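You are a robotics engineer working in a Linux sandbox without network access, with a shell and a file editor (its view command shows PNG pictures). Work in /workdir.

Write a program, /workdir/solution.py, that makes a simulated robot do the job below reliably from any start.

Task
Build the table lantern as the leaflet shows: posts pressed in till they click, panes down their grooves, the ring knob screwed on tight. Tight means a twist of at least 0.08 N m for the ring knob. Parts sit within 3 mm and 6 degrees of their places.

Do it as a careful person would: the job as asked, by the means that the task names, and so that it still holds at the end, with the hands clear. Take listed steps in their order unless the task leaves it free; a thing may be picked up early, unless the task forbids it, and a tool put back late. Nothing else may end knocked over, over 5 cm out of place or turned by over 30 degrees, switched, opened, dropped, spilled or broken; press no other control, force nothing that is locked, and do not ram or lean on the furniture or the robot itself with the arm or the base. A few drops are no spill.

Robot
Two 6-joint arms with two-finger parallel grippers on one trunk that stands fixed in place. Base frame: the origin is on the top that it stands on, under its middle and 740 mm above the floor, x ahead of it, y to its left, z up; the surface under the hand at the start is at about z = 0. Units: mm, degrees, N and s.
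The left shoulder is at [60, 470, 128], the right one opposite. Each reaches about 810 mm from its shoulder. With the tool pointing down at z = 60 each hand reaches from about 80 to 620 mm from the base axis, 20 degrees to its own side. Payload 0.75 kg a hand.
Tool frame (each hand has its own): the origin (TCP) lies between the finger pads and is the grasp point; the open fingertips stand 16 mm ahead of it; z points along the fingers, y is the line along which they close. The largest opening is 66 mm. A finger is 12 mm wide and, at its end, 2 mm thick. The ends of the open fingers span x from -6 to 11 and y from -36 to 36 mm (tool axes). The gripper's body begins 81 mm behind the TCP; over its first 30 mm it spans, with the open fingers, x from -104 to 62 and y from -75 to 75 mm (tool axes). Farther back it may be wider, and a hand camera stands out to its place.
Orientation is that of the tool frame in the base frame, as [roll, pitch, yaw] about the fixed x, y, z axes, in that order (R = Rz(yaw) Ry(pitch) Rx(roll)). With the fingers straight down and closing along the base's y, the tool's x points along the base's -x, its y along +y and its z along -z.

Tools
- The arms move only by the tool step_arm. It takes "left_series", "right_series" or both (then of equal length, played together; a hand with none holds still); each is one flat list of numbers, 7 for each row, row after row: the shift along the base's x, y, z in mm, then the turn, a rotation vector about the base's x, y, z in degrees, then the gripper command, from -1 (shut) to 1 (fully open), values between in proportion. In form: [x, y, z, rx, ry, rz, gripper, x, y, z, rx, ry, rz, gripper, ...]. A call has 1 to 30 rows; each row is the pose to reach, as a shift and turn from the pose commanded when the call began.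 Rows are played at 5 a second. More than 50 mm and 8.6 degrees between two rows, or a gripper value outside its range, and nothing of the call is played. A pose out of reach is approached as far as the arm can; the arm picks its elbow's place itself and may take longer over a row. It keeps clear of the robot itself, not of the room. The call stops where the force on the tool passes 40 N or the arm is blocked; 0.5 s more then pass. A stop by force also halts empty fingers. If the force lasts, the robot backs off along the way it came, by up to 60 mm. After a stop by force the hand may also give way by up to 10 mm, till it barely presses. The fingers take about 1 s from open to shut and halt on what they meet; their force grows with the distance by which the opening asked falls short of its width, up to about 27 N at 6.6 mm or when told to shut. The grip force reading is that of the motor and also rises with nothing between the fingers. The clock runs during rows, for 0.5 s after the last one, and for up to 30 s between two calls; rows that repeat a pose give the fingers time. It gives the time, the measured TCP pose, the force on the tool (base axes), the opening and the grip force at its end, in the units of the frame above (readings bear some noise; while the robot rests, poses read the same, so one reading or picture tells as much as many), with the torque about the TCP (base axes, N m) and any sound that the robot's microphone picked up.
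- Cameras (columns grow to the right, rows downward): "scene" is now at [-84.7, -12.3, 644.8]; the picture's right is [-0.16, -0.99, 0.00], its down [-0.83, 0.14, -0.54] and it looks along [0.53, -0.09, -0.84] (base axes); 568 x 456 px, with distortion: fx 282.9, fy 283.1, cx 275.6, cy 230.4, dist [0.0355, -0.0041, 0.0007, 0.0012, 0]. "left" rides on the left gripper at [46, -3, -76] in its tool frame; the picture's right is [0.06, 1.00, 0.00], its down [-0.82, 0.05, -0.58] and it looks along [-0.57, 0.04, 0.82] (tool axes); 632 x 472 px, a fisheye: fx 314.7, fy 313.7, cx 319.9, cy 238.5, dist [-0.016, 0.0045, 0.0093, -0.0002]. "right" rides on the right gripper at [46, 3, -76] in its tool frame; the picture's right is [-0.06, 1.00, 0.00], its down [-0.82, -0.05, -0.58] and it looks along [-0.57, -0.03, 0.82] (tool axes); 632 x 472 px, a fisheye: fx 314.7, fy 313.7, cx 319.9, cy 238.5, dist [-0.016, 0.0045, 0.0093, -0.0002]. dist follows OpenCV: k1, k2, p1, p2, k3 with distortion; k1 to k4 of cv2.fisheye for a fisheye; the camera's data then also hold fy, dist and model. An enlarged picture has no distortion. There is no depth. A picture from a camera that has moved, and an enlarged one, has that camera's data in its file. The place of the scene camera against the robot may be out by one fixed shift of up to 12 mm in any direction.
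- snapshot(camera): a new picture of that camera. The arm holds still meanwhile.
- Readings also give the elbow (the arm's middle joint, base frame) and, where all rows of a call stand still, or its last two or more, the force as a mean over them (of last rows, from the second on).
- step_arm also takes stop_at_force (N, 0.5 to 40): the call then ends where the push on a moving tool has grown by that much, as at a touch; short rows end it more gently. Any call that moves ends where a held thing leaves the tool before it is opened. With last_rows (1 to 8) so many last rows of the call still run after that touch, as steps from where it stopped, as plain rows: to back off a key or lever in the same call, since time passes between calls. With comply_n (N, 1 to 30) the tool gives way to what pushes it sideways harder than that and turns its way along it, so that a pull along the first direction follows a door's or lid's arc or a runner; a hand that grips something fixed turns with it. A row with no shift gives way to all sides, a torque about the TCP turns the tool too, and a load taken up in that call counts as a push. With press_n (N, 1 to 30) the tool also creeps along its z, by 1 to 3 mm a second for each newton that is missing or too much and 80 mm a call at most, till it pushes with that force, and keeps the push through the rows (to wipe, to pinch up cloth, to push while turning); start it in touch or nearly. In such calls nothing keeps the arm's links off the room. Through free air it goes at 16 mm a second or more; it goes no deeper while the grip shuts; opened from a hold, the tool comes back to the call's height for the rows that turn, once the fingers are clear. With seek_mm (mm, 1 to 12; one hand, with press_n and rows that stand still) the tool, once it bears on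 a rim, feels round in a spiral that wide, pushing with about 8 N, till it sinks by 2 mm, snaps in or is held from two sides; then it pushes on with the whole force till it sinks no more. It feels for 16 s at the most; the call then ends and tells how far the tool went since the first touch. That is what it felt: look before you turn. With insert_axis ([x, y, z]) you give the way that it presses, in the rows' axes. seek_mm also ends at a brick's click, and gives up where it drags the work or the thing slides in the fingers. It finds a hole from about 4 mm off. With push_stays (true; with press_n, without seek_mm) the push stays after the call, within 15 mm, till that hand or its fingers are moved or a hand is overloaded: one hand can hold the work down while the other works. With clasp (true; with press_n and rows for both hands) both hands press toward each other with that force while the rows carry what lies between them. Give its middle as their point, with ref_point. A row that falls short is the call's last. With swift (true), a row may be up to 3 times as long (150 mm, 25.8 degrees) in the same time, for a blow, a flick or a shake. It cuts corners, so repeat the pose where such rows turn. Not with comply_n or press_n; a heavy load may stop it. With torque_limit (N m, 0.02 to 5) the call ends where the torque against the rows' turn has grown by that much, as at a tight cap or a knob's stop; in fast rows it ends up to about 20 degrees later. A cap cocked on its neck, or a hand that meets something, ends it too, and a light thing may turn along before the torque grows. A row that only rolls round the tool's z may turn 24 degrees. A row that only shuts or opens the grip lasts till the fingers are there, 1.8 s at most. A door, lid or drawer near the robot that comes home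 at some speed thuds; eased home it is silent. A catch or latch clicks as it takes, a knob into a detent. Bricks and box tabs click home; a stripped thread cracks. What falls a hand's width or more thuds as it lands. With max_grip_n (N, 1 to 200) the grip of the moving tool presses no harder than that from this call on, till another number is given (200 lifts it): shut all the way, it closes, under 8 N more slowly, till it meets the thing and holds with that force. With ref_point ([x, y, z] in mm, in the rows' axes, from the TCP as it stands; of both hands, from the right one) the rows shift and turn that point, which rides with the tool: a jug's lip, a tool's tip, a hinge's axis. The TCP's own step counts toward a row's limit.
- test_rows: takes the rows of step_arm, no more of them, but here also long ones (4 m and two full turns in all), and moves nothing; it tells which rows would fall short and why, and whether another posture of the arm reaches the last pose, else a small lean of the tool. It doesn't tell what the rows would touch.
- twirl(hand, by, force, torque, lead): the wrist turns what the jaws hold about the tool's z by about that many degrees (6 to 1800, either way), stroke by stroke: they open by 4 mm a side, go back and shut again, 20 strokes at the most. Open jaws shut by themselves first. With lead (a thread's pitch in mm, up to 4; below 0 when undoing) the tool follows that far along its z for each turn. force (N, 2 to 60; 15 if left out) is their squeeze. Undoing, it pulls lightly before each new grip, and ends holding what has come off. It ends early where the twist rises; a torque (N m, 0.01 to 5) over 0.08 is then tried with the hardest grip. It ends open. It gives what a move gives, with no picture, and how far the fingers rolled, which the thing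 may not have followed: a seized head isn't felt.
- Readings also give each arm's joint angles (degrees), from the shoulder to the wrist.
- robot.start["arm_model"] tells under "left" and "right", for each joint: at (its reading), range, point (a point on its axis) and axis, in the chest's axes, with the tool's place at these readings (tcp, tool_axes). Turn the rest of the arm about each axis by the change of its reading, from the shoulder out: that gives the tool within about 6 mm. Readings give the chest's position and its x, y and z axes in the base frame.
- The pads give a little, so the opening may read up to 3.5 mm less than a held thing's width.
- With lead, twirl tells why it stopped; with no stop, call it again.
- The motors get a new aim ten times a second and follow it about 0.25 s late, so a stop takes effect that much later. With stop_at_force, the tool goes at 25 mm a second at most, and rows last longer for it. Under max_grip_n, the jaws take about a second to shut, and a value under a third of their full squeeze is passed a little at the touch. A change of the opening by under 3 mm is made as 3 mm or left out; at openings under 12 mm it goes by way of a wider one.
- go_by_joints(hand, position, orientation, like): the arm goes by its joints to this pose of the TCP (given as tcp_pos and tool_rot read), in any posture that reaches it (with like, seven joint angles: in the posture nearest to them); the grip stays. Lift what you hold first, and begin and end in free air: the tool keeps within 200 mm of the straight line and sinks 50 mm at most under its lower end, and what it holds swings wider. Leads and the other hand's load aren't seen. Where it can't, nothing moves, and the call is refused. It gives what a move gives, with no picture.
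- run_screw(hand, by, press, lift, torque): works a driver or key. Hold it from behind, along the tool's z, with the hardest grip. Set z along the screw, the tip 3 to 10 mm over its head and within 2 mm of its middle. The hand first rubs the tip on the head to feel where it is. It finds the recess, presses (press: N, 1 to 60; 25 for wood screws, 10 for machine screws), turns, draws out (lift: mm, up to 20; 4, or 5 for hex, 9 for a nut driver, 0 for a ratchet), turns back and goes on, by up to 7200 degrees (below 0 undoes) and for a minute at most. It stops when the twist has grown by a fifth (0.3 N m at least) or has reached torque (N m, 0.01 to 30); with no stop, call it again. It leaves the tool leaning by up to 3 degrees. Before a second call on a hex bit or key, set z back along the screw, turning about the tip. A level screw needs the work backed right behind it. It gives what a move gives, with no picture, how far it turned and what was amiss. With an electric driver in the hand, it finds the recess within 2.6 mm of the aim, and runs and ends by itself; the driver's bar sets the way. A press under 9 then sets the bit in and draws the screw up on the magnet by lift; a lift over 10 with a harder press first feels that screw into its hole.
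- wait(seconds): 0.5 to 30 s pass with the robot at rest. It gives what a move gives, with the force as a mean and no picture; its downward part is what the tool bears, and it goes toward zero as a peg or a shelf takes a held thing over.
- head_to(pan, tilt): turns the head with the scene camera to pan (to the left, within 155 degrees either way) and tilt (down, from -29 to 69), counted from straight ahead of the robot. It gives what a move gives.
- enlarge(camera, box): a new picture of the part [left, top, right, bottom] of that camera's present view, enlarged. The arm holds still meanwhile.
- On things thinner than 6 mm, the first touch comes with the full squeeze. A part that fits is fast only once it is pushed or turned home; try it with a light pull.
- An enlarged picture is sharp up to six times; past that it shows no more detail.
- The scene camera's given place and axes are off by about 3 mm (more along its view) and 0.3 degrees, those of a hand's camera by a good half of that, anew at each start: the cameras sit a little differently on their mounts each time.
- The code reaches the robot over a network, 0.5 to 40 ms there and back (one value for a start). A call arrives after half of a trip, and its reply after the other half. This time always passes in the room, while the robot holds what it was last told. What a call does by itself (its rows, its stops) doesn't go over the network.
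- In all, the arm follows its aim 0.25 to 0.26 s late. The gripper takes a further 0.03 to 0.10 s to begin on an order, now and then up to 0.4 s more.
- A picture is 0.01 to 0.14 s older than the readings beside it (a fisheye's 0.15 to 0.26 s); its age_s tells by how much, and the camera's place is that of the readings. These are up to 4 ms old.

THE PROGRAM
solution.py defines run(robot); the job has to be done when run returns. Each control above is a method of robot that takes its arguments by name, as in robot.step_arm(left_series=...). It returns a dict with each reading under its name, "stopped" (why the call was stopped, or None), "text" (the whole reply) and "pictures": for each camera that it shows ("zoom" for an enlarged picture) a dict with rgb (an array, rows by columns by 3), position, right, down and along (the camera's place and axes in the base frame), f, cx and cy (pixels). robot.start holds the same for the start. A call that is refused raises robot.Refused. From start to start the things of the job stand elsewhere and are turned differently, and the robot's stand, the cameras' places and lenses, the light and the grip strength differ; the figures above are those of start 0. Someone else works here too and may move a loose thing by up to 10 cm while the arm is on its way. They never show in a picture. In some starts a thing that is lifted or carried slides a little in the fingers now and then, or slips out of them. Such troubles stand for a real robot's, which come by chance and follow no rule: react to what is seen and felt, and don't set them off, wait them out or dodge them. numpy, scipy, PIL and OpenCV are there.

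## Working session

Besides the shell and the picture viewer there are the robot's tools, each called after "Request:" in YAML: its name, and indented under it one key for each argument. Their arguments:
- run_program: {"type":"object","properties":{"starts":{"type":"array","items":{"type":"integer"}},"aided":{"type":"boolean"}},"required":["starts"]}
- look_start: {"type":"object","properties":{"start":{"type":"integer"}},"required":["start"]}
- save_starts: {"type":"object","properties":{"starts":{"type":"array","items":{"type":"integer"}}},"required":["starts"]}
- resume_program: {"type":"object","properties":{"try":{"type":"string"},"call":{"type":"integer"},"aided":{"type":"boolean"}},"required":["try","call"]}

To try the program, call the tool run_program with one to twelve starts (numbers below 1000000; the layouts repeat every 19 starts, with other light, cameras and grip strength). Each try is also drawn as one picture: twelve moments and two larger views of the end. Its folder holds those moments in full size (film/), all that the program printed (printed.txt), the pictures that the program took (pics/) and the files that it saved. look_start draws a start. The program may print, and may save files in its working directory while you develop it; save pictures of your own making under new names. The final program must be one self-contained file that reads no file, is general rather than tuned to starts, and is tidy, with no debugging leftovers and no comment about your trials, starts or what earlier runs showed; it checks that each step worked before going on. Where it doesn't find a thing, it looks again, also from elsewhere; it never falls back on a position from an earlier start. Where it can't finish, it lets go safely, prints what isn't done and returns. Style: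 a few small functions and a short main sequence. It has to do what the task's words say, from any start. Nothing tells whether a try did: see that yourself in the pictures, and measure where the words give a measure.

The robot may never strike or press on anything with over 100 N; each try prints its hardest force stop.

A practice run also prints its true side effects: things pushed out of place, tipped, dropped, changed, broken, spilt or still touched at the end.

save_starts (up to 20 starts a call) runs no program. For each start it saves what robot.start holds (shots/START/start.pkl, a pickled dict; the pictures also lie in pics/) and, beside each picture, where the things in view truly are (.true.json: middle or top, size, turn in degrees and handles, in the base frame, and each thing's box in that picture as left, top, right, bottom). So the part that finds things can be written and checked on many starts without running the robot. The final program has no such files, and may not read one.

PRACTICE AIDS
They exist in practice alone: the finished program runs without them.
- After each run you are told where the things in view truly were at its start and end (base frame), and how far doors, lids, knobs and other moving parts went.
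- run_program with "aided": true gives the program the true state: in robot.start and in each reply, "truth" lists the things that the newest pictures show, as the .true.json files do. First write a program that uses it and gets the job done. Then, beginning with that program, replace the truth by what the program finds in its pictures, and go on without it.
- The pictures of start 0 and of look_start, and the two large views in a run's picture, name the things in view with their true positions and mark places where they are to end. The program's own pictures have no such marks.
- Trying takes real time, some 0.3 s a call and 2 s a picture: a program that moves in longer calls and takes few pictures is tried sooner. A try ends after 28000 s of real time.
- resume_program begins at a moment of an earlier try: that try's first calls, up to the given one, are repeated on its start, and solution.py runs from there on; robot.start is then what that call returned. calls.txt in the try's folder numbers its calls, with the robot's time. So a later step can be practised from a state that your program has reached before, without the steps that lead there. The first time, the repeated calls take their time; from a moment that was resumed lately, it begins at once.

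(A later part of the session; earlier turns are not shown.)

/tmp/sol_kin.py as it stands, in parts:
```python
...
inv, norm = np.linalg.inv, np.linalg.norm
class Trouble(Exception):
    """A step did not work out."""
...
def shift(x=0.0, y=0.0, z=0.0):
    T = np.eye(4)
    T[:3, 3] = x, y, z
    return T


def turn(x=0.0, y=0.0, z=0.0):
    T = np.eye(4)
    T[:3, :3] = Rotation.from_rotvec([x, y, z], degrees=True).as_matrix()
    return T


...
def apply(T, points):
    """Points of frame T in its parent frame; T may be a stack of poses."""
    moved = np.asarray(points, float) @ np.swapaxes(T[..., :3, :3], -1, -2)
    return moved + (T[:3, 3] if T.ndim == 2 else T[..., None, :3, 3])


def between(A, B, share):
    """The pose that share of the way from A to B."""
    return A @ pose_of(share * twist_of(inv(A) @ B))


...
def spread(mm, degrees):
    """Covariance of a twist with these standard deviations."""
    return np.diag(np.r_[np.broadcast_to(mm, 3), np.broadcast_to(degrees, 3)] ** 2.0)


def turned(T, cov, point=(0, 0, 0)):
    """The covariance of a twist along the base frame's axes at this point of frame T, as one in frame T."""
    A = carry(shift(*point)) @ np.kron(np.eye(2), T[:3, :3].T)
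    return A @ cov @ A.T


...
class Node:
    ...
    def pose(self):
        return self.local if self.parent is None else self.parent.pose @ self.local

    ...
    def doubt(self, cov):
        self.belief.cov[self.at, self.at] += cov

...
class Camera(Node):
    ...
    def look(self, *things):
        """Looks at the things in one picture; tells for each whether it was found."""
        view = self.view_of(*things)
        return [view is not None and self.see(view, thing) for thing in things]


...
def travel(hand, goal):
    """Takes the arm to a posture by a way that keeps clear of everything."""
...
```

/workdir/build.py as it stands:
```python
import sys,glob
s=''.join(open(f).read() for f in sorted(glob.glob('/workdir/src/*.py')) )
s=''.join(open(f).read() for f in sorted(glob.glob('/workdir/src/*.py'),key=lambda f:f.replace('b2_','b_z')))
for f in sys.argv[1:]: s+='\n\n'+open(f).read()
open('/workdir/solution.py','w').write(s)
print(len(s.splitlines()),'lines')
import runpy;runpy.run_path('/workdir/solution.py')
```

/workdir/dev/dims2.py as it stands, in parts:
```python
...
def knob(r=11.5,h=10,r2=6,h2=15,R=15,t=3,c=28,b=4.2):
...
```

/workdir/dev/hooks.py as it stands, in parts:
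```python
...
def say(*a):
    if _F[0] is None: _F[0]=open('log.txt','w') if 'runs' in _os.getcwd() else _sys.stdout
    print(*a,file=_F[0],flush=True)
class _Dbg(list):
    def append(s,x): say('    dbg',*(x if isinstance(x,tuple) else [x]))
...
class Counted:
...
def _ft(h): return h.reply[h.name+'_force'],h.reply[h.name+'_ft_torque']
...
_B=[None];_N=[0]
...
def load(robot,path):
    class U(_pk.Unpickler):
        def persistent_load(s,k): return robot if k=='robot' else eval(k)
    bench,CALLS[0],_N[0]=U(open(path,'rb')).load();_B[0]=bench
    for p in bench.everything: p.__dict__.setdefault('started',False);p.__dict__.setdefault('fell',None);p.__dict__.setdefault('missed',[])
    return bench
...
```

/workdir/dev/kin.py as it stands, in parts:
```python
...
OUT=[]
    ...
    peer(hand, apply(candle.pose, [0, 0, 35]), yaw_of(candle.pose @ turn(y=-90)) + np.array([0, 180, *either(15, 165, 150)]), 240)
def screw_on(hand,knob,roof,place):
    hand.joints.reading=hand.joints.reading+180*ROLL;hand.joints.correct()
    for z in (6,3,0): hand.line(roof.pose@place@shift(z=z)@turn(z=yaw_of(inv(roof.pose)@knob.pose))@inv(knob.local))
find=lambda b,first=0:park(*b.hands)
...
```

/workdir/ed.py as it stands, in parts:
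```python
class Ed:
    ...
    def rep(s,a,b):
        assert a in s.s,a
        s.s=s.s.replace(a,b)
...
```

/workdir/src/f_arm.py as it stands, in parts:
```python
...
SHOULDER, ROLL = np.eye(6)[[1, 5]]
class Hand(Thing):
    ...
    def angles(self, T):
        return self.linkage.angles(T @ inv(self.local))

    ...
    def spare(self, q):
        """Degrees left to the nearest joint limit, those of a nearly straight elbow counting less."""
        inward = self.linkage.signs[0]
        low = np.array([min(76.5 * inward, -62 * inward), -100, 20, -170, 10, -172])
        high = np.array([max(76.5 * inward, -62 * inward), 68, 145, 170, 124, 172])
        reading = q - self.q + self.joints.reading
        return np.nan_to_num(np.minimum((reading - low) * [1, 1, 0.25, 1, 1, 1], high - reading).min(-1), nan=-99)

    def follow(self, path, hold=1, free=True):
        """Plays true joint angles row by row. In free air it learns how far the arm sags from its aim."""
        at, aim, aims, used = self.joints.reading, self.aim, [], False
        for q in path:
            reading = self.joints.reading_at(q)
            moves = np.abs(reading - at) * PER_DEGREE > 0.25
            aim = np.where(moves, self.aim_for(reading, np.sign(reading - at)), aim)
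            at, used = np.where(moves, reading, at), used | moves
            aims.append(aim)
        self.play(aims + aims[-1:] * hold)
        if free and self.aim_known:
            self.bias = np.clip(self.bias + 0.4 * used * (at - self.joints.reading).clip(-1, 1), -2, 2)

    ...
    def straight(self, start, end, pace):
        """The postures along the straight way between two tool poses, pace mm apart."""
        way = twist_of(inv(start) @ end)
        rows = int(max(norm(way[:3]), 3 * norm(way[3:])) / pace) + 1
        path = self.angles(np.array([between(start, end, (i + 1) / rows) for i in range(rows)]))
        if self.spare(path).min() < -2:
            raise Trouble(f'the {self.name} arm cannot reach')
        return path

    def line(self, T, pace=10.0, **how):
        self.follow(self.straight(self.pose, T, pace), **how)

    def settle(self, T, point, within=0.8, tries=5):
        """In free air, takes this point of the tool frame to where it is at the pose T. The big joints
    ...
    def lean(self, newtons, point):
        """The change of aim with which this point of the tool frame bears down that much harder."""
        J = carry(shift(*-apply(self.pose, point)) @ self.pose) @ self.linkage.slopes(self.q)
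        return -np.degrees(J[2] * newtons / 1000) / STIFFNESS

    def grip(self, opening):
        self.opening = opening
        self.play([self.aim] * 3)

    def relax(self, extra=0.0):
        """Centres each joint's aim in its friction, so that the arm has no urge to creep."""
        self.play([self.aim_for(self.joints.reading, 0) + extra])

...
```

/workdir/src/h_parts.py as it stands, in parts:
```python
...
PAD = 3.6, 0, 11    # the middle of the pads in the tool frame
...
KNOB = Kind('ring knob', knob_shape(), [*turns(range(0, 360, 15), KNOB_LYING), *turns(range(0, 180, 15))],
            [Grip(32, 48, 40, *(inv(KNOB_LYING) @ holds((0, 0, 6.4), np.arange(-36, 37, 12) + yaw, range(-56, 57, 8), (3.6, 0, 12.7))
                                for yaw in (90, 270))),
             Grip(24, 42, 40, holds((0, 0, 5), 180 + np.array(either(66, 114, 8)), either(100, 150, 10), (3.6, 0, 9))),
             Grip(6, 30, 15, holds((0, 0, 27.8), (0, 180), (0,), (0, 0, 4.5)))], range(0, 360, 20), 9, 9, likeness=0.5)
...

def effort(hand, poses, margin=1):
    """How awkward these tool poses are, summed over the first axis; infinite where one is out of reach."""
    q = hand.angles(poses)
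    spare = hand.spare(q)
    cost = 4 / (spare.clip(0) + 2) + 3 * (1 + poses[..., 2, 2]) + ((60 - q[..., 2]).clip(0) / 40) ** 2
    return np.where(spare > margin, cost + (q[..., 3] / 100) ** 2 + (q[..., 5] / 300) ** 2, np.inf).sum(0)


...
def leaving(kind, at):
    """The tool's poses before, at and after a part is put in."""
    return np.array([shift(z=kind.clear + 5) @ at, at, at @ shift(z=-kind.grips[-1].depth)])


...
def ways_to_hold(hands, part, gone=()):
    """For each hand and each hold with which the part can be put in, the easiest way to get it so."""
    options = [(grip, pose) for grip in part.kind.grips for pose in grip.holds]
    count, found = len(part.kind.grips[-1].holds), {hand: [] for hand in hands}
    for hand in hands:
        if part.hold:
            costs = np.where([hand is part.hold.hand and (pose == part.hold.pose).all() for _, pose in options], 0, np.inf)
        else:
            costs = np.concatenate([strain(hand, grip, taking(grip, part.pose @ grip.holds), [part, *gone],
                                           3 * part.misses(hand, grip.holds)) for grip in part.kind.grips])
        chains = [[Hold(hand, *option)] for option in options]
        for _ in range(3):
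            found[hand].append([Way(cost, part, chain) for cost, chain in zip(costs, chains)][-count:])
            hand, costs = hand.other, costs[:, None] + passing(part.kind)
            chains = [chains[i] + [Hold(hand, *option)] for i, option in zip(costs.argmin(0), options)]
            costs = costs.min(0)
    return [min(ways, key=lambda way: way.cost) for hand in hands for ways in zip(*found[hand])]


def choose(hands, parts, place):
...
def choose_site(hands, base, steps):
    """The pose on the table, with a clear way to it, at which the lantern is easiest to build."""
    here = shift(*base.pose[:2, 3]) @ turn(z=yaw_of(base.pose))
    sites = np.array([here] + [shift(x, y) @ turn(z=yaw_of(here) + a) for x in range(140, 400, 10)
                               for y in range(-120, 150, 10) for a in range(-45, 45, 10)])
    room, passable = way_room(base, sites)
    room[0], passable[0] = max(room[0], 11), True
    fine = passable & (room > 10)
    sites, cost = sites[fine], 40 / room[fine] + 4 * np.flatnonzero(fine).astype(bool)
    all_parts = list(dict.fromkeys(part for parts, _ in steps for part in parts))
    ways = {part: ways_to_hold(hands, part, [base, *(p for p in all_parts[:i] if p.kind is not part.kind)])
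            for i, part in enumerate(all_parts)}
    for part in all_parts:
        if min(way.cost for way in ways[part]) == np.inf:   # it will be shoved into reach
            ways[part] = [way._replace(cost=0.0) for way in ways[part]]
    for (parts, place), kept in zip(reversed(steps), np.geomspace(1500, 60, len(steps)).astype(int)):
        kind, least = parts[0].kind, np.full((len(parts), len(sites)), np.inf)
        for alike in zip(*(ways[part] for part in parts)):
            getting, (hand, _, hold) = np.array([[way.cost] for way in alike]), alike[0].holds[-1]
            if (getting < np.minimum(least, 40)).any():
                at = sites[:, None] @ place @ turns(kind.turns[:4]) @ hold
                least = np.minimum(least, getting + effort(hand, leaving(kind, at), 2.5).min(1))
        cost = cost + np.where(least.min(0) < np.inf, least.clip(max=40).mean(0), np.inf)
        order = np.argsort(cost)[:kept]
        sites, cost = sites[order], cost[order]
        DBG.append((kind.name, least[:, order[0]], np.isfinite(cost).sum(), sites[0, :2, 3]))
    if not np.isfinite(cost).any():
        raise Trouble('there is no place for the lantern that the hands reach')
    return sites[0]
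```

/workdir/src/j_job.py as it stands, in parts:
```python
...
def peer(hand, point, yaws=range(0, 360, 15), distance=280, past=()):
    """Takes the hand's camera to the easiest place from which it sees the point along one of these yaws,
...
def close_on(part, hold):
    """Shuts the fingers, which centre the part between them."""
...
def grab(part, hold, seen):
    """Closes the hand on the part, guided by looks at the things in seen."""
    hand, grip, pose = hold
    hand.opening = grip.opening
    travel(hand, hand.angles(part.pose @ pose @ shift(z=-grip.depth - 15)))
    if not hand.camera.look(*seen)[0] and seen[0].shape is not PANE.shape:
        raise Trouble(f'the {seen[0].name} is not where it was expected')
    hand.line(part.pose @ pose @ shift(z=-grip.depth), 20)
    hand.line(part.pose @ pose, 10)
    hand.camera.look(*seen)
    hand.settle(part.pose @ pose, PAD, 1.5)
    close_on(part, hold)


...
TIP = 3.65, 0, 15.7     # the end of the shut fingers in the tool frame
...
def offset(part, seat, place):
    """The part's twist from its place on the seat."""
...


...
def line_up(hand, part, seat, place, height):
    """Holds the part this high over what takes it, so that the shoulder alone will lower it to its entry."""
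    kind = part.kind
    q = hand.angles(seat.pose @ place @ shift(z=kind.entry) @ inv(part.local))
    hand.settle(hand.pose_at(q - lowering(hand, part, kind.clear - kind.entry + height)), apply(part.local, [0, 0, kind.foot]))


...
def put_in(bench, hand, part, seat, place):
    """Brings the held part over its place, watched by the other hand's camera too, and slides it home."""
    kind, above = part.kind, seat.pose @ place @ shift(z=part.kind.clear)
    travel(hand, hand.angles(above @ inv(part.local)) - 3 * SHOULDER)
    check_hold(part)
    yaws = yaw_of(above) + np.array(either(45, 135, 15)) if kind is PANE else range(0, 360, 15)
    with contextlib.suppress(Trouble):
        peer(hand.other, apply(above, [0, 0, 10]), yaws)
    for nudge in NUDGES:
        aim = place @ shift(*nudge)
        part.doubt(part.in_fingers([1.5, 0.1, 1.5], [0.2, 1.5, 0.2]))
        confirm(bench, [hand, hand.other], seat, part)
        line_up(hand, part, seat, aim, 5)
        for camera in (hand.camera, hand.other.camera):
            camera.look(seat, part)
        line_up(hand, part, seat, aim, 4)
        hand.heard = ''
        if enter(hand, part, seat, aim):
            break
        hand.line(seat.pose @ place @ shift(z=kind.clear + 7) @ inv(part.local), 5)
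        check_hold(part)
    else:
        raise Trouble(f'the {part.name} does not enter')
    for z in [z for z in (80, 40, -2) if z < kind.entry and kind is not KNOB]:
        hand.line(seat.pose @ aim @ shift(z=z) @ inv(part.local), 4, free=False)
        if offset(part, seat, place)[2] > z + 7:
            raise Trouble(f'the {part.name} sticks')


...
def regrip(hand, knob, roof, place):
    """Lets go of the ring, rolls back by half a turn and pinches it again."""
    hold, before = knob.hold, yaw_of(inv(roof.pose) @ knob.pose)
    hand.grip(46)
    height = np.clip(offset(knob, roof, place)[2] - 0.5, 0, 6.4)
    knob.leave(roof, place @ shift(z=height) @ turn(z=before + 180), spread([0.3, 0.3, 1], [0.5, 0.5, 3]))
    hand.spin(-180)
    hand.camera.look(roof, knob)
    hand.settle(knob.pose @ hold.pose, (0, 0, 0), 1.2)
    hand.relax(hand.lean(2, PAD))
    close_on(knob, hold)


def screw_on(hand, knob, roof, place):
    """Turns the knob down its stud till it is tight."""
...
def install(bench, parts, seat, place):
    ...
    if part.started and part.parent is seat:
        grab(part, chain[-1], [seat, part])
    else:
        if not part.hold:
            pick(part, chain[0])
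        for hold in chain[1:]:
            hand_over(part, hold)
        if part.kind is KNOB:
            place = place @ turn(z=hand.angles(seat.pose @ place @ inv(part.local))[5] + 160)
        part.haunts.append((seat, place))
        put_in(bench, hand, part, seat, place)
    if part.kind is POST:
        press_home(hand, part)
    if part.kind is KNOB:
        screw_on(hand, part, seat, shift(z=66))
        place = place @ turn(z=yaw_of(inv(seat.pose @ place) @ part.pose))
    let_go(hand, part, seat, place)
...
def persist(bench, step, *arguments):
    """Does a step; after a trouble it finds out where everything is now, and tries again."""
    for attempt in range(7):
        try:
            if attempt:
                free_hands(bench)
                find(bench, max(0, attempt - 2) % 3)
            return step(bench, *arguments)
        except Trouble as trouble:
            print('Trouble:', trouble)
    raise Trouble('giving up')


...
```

```bash
cd /workdir && export OMP_NUM_THREADS=1 OPENBLAS_NUM_THREADS=1 && python3 - <<'E'
from ed import Ed
with Ed('src/j_job.py') as e:
    e.rep('''    hand.settle(knob.pose @ hold.pose, (0, 0, 0), 1.2)
    hand.relax(hand.lean(2, PAD))
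    close_on(knob, hold)
''','''    for _ in range(3):
        hand.settle(knob.pose @ hold.pose, (0, 0, 0), 1.2)
        hand.relax()
        if abs(offset(hand, knob, hold.pose)[2]) < 2.5:
            break
    close_on(knob, hold)
    hand.relax(hand.lean(2, PAD))
''')
    e.rep("travel(hand, hand.angles(part.pose @ pose @ shift(z=-grip.depth - 15)))","travel(hand, hand.reach(part.pose @ pose @ shift(z=-grip.depth - 15)))")
    e.rep("q = hand.angles(seat.pose @ place @ shift(z=kind.entry) @ inv(part.local))","q = hand.reach(seat.pose @ place @ shift(z=kind.entry) @ inv(part.local))")
    e.rep("travel(hand, hand.angles(above @ inv(part.local)) - 3 * SHOULDER)","travel(hand, hand.reach(above @ inv(part.local)) - 3 * SHOULDER)")
    e.rep("z=hand.angles(seat.pose @ place @ inv(part.local))[5] + 160","z=hand.reach(seat.pose @ place @ inv(part.local))[5] + 160")
    e.rep("        except Trouble as trouble:\n","        except (Trouble, np.linalg.LinAlgError) as trouble:\n")
with Ed('src/f_arm.py') as e:
    e.rep('''        path = self.angles(np.array([between(start, end, (i + 1) / rows) for i in range(rows)]))
        if self.spare(path).min() < -2:
            raise Trouble(f'the {self.name} arm cannot reach')
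        return path
''','''        return self.reach(np.array([between(start, end, (i + 1) / rows) for i in range(rows)]))
''')
    e.rep('''    def follow(self''','''    def reach(self, T):
        """The joint angles for tool poses that have to be reached."""
        q = self.angles(T)
        if self.spare(q).min() < -2:
            raise Trouble(f'the {self.name} arm cannot reach')
        return q

    def follow(self''')
with Ed('src/h_parts.py') as e:
    e.rep('''def effort(hand, poses, margin=1):
    """How awkward these tool poses are, summed over the first axis; infinite where one is out of reach."""''','''def effort(hand, poses, wary=0.0):
    """How awkward these tool poses are, summed over the first axis; infinite where one is out of reach.
    Being wary counts against coming near the joints' limits."""''')
    e.rep('''    return np.where(spare > margin, cost + (q[..., 3] / 100) ** 2 + (q[..., 5] / 300) ** 2, np.inf).sum(0)''',
          '''    cost += (q[..., 3] / 100) ** 2 + (q[..., 5] / 300) ** 2 + wary * (6 - spare).clip(0)
    return np.where(spare > 1 + wary, cost, np.inf).sum(0)''')
    e.rep("leaving(kind, at), 2.5)","leaving(kind, at), 1.5)")
with Ed('dev/kin.py') as e:
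    e.rep("def screw_on(hand,knob,roof,place):\n","def screw_on(hand,knob,roof,place):\n    OUT.append(f'q2={hand.q[2]:.0f}')\n")
E
cat src/d_kin.py | sed -n 1,70p; python3 build.py dev/hooks.py; (python3 dev/kin.py 0 1 2 3 4 5 6 7 8 > /tmp/k1.txt 2>&1 &); timeout 570 python3 dev/kin.py 9 10 11 12 13 14 15 16 17 18 > /tmp/k2.txt 2>&1; cat /tmp/k1.txt /tmp/k2.txt | sed 's/ \[[0-9]*\] the \(right\|left\) hand has no place to look fromx1/ np/g' | cut -c1-200
```

```text
# ---------------------------------------------------------------- kinematics

def spins(axis, degrees):
    """Turns about the y (1) or z (2) axis by each of the angles."""
    c, s = np.cos(np.radians(degrees)), np.sin(np.radians(degrees))
    i, j = (axis + 1) % 3, (axis + 2) % 3
    T = np.tile(np.eye(4), (*np.shape(degrees), 1, 1))
    T[..., i, i], T[..., j, j], T[..., j, i], T[..., i, j] = c, c, s, -s
    return T


class Linkage:
    """One arm's joints: waist, shoulder, elbow, forearm roll, wrist pitch and wrist roll."""
    AXES = 2, 1, 1, 2, 1, 2
    USED = [0, 1, 3, 4, 5, 6]

    def __init__(self, model, chest):
        shoulder, elbow, wrist = np.array(model['point'])[[1, 3, 5]]
        mirror = model['axis'][0][2]
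        self.signs = np.array([mirror, 1, 1, mirror, 1, mirror])
        self.shoulder = shoulder + chest
        self.upper, self.fore, self.hand = norm(elbow - shoulder), norm(wrist - elbow), norm(model['tcp'] - wrist)
        ahead = (elbow - shoulder) @ np.cross(model['axis'][1], [0, 0, 1])
        self.crank = np.degrees(np.arctan2(ahead, (elbow - shoulder)[2])) - model['at'][1]
        self.low, self.high = np.array(model['range'])[self.USED].T
        self.links = [shift(*self.shoulder), np.eye(4), shift(*(turn(y=self.crank) @ shift(z=self.upper))[:3, 3]),
                      shift(z=self.fore), np.eye(4), np.eye(4)]

    def frames(self, q):
        """The frame after each joint, and the tool's, for one set of angles or many."""
        T, frames = np.eye(4), []
        for link, axis, angle in zip(self.links, self.AXES, np.moveaxis(q, -1, 0)):
            T = T @ link @ spins(axis, angle)
            frames.append(T)
        return frames + [T @ shift(z=self.hand)]

    def tool(self, q):
        return self.frames(q)[-1]

    def angles(self, T):
        """The angles for one tool pose or many; nan where the arm is too short."""
        x, y, z = np.moveaxis(T[..., :3, 3] - self.hand * T[..., :3, 2] - self.shoulder, -1, 0)
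        cosine = (x * x + y * y + z * z - self.upper ** 2 - self.fore ** 2) / (2 * self.upper * self.fore)
        bend = np.arccos(np.where(np.abs(cosine) < 1, cosine, np.nan))
        lean = np.arctan2(np.hypot(x, y), z) - np.arctan2(self.fore * np.sin(bend), self.upper + self.fore * cosine)
        waist, lean, bend = np.degrees([np.arctan2(y, x), lean, bend])
        W = spins(1, -lean - bend) @ spins(2, -waist) @ T
        wrist = np.degrees([np.arctan2(W[..., 1, 2], W[..., 0, 2]), np.arccos(W[..., 2, 2].clip(-1, 1)),
                            np.arctan2(W[..., 2, 1], -W[..., 2, 0])])
        return np.stack([waist, lean - self.crank, bend + self.crank, *wrist], -1)

    def loads(self, q):
        """A measure of the arm's own weight on each joint."""
        *frames, tool = self.frames(q)
        masses = (2, frames[2][:3, 3], 0.4), (3, frames[3][:3, 3], 0.5), (6, apply(tool, [0, 0, -110]), 0.9)
        return np.array([sum(m * np.cross(F[:3, axis], F[:3, 3] - p)[2] for link, p, m in masses if j < link) / 500
                         for j, (F, axis) in enumerate(zip(frames, self.AXES))])

    def slopes(self, q):
        """The tool's twist, in its own frame, for one degree of each joint."""
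        *frames, tool = self.frames(q)
        return np.array([carry(inv(tool) @ F)[:, 3 + axis] for F, axis in zip(frames, self.AXES)]).T

1973 lines
0 ok [307. -36.] [280.  60.] 51s q2=53x1
1 ok [218.  14.] [270.  60.] 49s [12]way24.3x1 q2=55x1
2 ok [285.  95.] [250. 120.] 48s [5]way21.3x1 np q2=76x1
3 ok [212.  26.] [280.  80.] 43s q2=60x1
4 ok [157.  11.] [190. 100.] 44s [12] no hand can bring the ring knob to its placex1 q2=77x1
5 ok [305.  98.] [305.  98.] 37s np q2=61x1
6 ok [302. 104.] [260.  60.] 51s q2=57x1
7 ok [291.  15.] [240.  70.] 53s [12]way17.1x1 q2=63x1
8 ok [210. -43.] [260.  60.] 62s q2=57x1
9 ok [357. -45.] [280. -40.] 58s [12]way20.4x1 q2=44x1
10 ok [215. -37.] [250. -30.] 57s [12]way19.2x1 q2=46x1
11 ok [329.  97.] [290.  90.] 41s q2=61x1
12 ok [369. -23.] [260.  40.] 49s q2=49x1
13 ok [316.  10.] [280.  60.] 47s q2=53x1
14 ok [375.  17.] [250. -30.] 63s [12]way21.5x1 q2=46x1
15 ok [361.  50.] [260.  60.] 57s q2=57x1
16 ok [208.  49.] [250.  60.] 70s q2=59x1
17 ok [181.  35.] [240.  70.] 68s q2=63x1
```

```bash
cd /workdir && export OMP_NUM_THREADS=1 OPENBLAS_NUM_THREADS=1 && python3 - <<'E'
from ed import Ed
with Ed('src/h_parts.py') as e:
    e.rep('''    ways = {part: ways_to_hold(hands, part, [base''','''    cost += (160 - norm(sites[:, :3, 3] - apply(all_parts[-1].pose, KNOB.shape.middle), axis=1)).clip(0) / 8     # room to take the knob
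    ways = {part: ways_to_hold(hands, part, [base''')
E
python3 build.py dev/hooks.py; (python3 dev/kin.py 4 6 > /tmp/k1.txt 2>&1 &); timeout 570 python3 dev/kin.py 18 14 > /tmp/k2.txt 2>&1; sleep 10; cat /tmp/k1.txt /tmp/k2.txt | sed 's/ \[[0-9]*\] the \(right\|left\) hand has no place to look fromx1/ np/g' | cut -c1-200; ./lg.py 046_start42 0 0 -a | grep -E "site"; ./lg.py 043_start23 0 0 -a | grep -E "site"; cat dev/x11.py
```

```text
1974 lines
4 ok [157.  11.] [180. 120.] 66s [12]way20.1x1 q2=83x1
6 ok [302. 104.] [260.  60.] 61s q2=57x1
18 ok [287. -36.] [250.  60.] 78s lyingx1 np q2=58x1
14 ok [375.  17.] [250. -30.] 76s [12]way21.5x1 q2=46x1
 site [240 -20 0 0 0 72.8] from [152.3 12.3 0 0 0 87.8] c28 t74 r559
 site [219.7 -27.1 0 0 0 76.5] from [219.7 -27.1 -0 0 0 76.5] c42 t117 r644
 site [180 100 0 0 0 -17.1] from [151.6 11 0 -0 0 -2.1] c28 t73 r539
 site [168.9 91.5 0 0 0 -14.9] from [168.9 91.5 0 0 0 -14.9] c42 t110 r607
def tr(robot,name):
    return [(t['centre'],t['yaw'],t['tilt']) for t in robot.truth or [] if name in t['name'] and (t['centre'][1]>345 or 'board' in t['name'])]
def snap(robot,tag,cams=('left',)):
    for c in cams: cv2.imwrite(f'{tag}_{c}.jpg',robot.snapshot(camera=c)['pictures'][c]['rgb'][:,:,::-1])
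    say(tag,tr(robot,'pane'),_ft(_B[0].left),_B[0].left.gap)
def run(robot):
  robot=Counted(robot)
  try:
    import glob
    b=load(robot,glob.glob('/workdir/runs/034_start1/state_y_*')[0]);part=[p for p in b.panes if p.parent is None][0]
    scoop_test(robot,b,part)
  except Exception: say(_tb.format_exc())
def scoop_test(robot,b,part):
    hand=b.left;board=b.pane_board;L=91;gap=30;s=-1
    def tool(r,th,al,dz=0,p=0): return F@shift(p,0,dz)@turn(y=th)@shift(-r)@turn(y=-th-al)@turn(z=-90*s)@turn(y=180)@shift(-3.65,s*gap/2,-15.7)
    hand.opening=gap;tip=(3.65,-s*gap/2,15.7)
    def rep(tag): say(apply(inv(F)@hand.pose,tip));snap(robot,name+tag)
    for name,al0,push in (('a',8,20),):
        F=max([board.pose@turn(z=a)@shift(-100) for a in (0,180)],key=lambda T:T[1,3])
        F=F@shift(y=apply(inv(F)@part.pose,[0,0,57])[1]);r0=-apply(inv(F)@part.pose,[0,0,57])[0]+45.5+8
        travel(hand,hand.angles(tool(r0,0,al0,40)));hand.camera.look(part,board)
        hand.line(tool(r0,0,al0,6),5);hand.settle(tool(r0,0,al0,6),tip)
        hand.line(tool(r0,0,al0,-.5),2,free=False);hand.line(tool(L,0,al0,-.5,6),2,free=False);rep('0')
        for t0,t1 in ((0,64),(64,80),(80,96),(96,104)):
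            hand.follow(hand.angles(np.array([tool(L-np.interp(t,[50,65],[0,3]),t,np.interp(t,[60,100],[al0,0]),0,6+np.interp(t,[0,50],[0,push])) for t in np.arange(t0+8,t1+1,8)])),1,False);rep(str(t1))
        hand.line(shift(z=12)@hand.pose,2,free=False);rep('up')
        hand.line(shift(z=60)@hand.pose);rep('off')
        hand.camera.look(board,part)
```

```bash
cd /workdir && cp -r src /tmp/src_v5 && ls runs/034_start1/state_y* && cat > dev/x14.py <<'E'
def tr(robot,name):
    return [(t['centre'],t['yaw'],t['tilt']) for t in robot.truth or [] if name in t['name'] and (t['centre'][1]>345 or 'board' in t['name'])]
def snap(robot,tag,cams=('left',)):
    for c in cams: cv2.imwrite(f'{tag}_{c}.jpg',robot.snapshot(camera=c)['pictures'][c]['rgb'][:,:,::-1])
    say(tag,tr(robot,'pane'),_ft(_B[0].left)[0],_B[0].left.gap)
def run(robot):
  robot=Counted(robot)
  try:
    import glob
    b=load(robot,glob.glob('/workdir/runs/034_start1/state_y_*')[0]);part=[p for p in b.panes if p.parent is None][0]
    scoop_test(robot,b,part)
  except Exception: say(_tb.format_exc())
def scoop_test(robot,b,part):
    hand=b.left;board=b.pane_board;L=91;s=-1
    def tool(r,th,al,dz=0,p=0,gap=0): return F@shift(p,0,dz)@turn(y=th)@shift(-r,0,1.5)@turn(y=-th-al)@turn(z=-90*s)@turn(y=180)@shift(-3.65,-s*(gap/2+1.4),-15.7)
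    def rep(tag): say('  tip',apply(inv(F)@hand.pose,(3.65,s*(hand.gap/2+1.4),15.7)));snap(robot,name+tag)
    for name,al0,push in (('a',28,20),('b',35,20)):
        hand.opening=0
        F=max([board.pose@turn(z=a)@shift(-100) for a in (0,180)],key=lambda T:T[1,3])
        F=F@shift(y=apply(inv(F)@part.pose,[0,0,57])[1]);r0=-apply(inv(F)@part.pose,[0,0,57])[0]+45.5+8
        say(F[:3,3],r0,hand.angles(tool(r0,0,al0,40)))
        travel(hand,hand.angles(tool(r0,0,al0,40)));hand.camera.look(part,board)
        hand.line(tool(r0,0,al0,6),5);hand.settle(tool(r0,0,al0,6),TIP)
        hand.line(tool(r0,0,al0,-.7),2,free=False);hand.line(tool(L,0,al0,-.7,6),2,free=False);rep('0')
        for t0,t1 in ((0,64),):
            hand.follow(hand.angles(np.array([tool(L-np.interp(t,[50,65],[0,3]),t,np.interp(t,[0,64],[al0,15]),0,6+np.interp(t,[0,50],[0,push])) for t in np.arange(t0+8,t1+1,8)])),1,False);rep(str(t1))
        if tr(robot,'snow') and 10<tr(robot,'snow')[0][0][2]:
            hand.grip(36);rep('open')
            hand.follow(hand.angles(np.array([tool(L-3,t,al,0,6+push,36) for t,al in zip(np.linspace(74,80,6),np.linspace(15,45,6))])),1,False);rep('tilt')
            hand.line(shift(z=8)@hand.pose,2,free=False);rep('up')
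            return
        hand.line(shift(z=60)@hand.pose);rep('off')
        board.doubt(spread([20,5,.1],[.1,.1,8]));part.doubt(turned(part.pose,spread([15,15,.1],[.1,.1,8])))
        peer(hand,board.pose[:3,3]+[0,100,0],distance=300);hand.camera.look(board,part)
E
python3 build.py dev/hooks.py dev/x14.py
```

```text
runs/034_start1/state_y_c367.pkl
2010 lines
```

```bash
cd /workdir && ls && wc -l src/*.py && cat dev/x14.py && cat build.py
```

```text
build.py
dev
dl.sh
ed.py
fits.sh
last.sh
lg.py
mont.py
names.py
pano
pics
runs
shots
solution.py
src
start0
   75 src/a_geo.py
   99 src/b2_parts.py
   74 src/b_shapes.py
  201 src/c_vision.py
   64 src/d_kin.py
  227 src/e_world.py
  185 src/f_arm.py
  104 src/g_plan.py
  259 src/h_parts.py
  553 src/j_job.py
 1841 total
def tr(robot,name):
    return [(t['centre'],t['yaw'],t['tilt']) for t in robot.truth or [] if name in t['name'] and (t['centre'][1]>345 or 'board' in t['name'])]
def snap(robot,tag,cams=('left',)):
    for c in cams: cv2.imwrite(f'{tag}_{c}.jpg',robot.snapshot(camera=c)['pictures'][c]['rgb'][:,:,::-1])
    say(tag,tr(robot,'pane'),_ft(_B[0].left)[0],_B[0].left.gap)
def run(robot):
  robot=Counted(robot)
  try:
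    import glob
    b=load(robot,glob.glob('/workdir/runs/034_start1/state_y_*')[0]);part=[p for p in b.panes if p.parent is None][0]
    scoop_test(robot,b,part)
  except Exception: say(_tb.format_exc())
def scoop_test(robot,b,part):
    hand=b.left;board=b.pane_board;L=91;s=-1
    def tool(r,th,al,dz=0,p=0,gap=0): return F@shift(p,0,dz)@turn(y=th)@shift(-r,0,1.5)@turn(y=-th-al)@turn(z=-90*s)@turn(y=180)@shift(-3.65,-s*(gap/2+1.4),-15.7)
    def rep(tag): say('  tip',apply(inv(F)@hand.pose,(3.65,s*(hand.gap/2+1.4),15.7)));snap(robot,name+tag)
    for name,al0,push in (('a',28,20),('b',35,20)):
        hand.opening=0
        F=max([board.pose@turn(z=a)@shift(-100) for a in (0,180)],key=lambda T:T[1,3])
        F=F@shift(y=apply(inv(F)@part.pose,[0,0,57])[1]);r0=-apply(inv(F)@part.pose,[0,0,57])[0]+45.5+8
        say(F[:3,3],r0,hand.angles(tool(r0,0,al0,40)))
        travel(hand,hand.angles(tool(r0,0,al0,40)));hand.camera.look(part,board)
        hand.line(tool(r0,0,al0,6),5);hand.settle(tool(r0,0,al0,6),TIP)
        hand.line(tool(r0,0,al0,-.7),2,free=False);hand.line(tool(L,0,al0,-.7,6),2,free=False);rep('0')
        for t0,t1 in ((0,64),):
            hand.follow(hand.angles(np.array([tool(L-np.interp(t,[50,65],[0,3]),t,np.interp(t,[0,64],[al0,15]),0,6+np.interp(t,[0,50],[0,push])) for t in np.arange(t0+8,t1+1,8)])),1,False);rep(str(t1))
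        if tr(robot,'snow') and 10<tr(robot,'snow')[0][0][2]:
            hand.grip(36);rep('open')
            hand.follow(hand.angles(np.array([tool(L-3,t,al,0,6+push,36) for t,al in zip(np.linspace(74,80,6),np.linspace(15,45,6))])),1,False);rep('tilt')
            hand.line(shift(z=8)@hand.pose,2,free=False);rep('up')
            return
        hand.line(shift(z=60)@hand.pose);rep('off')
        board.doubt(spread([20,5,.1],[.1,.1,8]));part.doubt(turned(part.pose,spread([15,15,.1],[.1,.1,8])))
        peer(hand,board.pose[:3,3]+[0,100,0],distance=300);hand.camera.look(board,part)
import sys,glob
s=''.join(open(f).read() for f in sorted(glob.glob('/workdir/src/*.py')) )
s=''.join(open(f).read() for f in sorted(glob.glob('/workdir/src/*.py'),key=lambda f:f.replace('b2_','b_z')))
for f in sys.argv[1:]: s+='\n\n'+open(f).read()
open('/workdir/solution.py','w').write(s)
print(len(s.splitlines()),'lines')
import runpy;runpy.run_path('/workdir/solution.py')
```

Request:
resume_program:
  try: "034_start1"
  call: 367
  aided: true

```text
start 1: the program ran to its end; ended at 750 s after 27 calls; force stops 0; side effects: none; picture: runs/047_start1/film.png
truly, at the start (base frame, mm): cast lantern base middle [218.0, 14.0, 17.0], turned -43.0 degrees; snowflake pane middle [320.0, 331.0, 64.0], turned -7.0 degrees; snowflake pane middle [314.0, 282.0, 64.0], turned -7.0 degrees; snowflake pane middle [307.0, 232.0, 64.0], turned -7.0 degrees; snowflake pane middle [301.0, 183.0, 64.0], turned -7.0 degrees; beeswax candle middle [422.0, -267.0, 35.0], turned 101.0 degrees; top frame middle [245.0, -374.0, 6.0], turned 4.0 degrees; lantern roof middle [253.0, -183.0, 38.0], turned -93.0 degrees; corner post middle [165.0, 371.0, 76.0], turned -113.0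 degrees; corner post middle [146.0, 325.0, 76.0], turned -113.0 degrees; corner post middle [127.0, 279.0, 76.0], turned -113.0 degrees; corner post middle [107.0, 233.0, 76.0], turned -113.0 degrees; ring knob middle [107.0, -148.0, 8.0], turned 148.0 degrees; pane board middle [310.0, 255.0, 13.0], turned -97.0 degrees; lantern leaflet middle [520.0, 34.0, 133.0], turned -86.0 degrees; post board middle [136.0, 302.0, 11.0], turned -113.0 degrees
truly, at the end (base frame, mm): cast lantern base middle [251.0, 48.0, 17.0], turned -11.0 degrees; snowflake pane middle [202.0, 58.0, 81.0], turned -101.0 degrees; snowflake pane middle [242.0, 0.0, 81.0], turned -11.0 degrees; snowflake pane middle [336.0, 395.0, 2.0], turned 82.0 degrees; snowflake pane middle [301.0, 181.0, 64.0], turned -8.0 degrees; beeswax candle middle [251.0, 48.0, 59.0], turned 179.0 degrees; top frame middle [245.0, -374.0, 6.0], turned 4.0 degrees; lantern roof middle [253.0, -183.0, 38.0], turned -93.0 degrees; corner post middle [310.0, 88.0, 79.0], turned -101.0 degrees; corner post middle [193.0, 9.0, 79.0], turned -101.0 degrees; corner post middle [291.0, -10.0, 79.0], turned -101.0 degrees; corner post middle [211.0, 107.0, 79.0], turned -101.0 degrees; ring knob middle [107.0, -148.0, 8.0], turned 148.0 degrees; pane board middle [310.0, 252.0, 13.0], turned -98.0 degrees; post board middle [136.0, 303.0, 11.0], turned -113.0 degrees
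```

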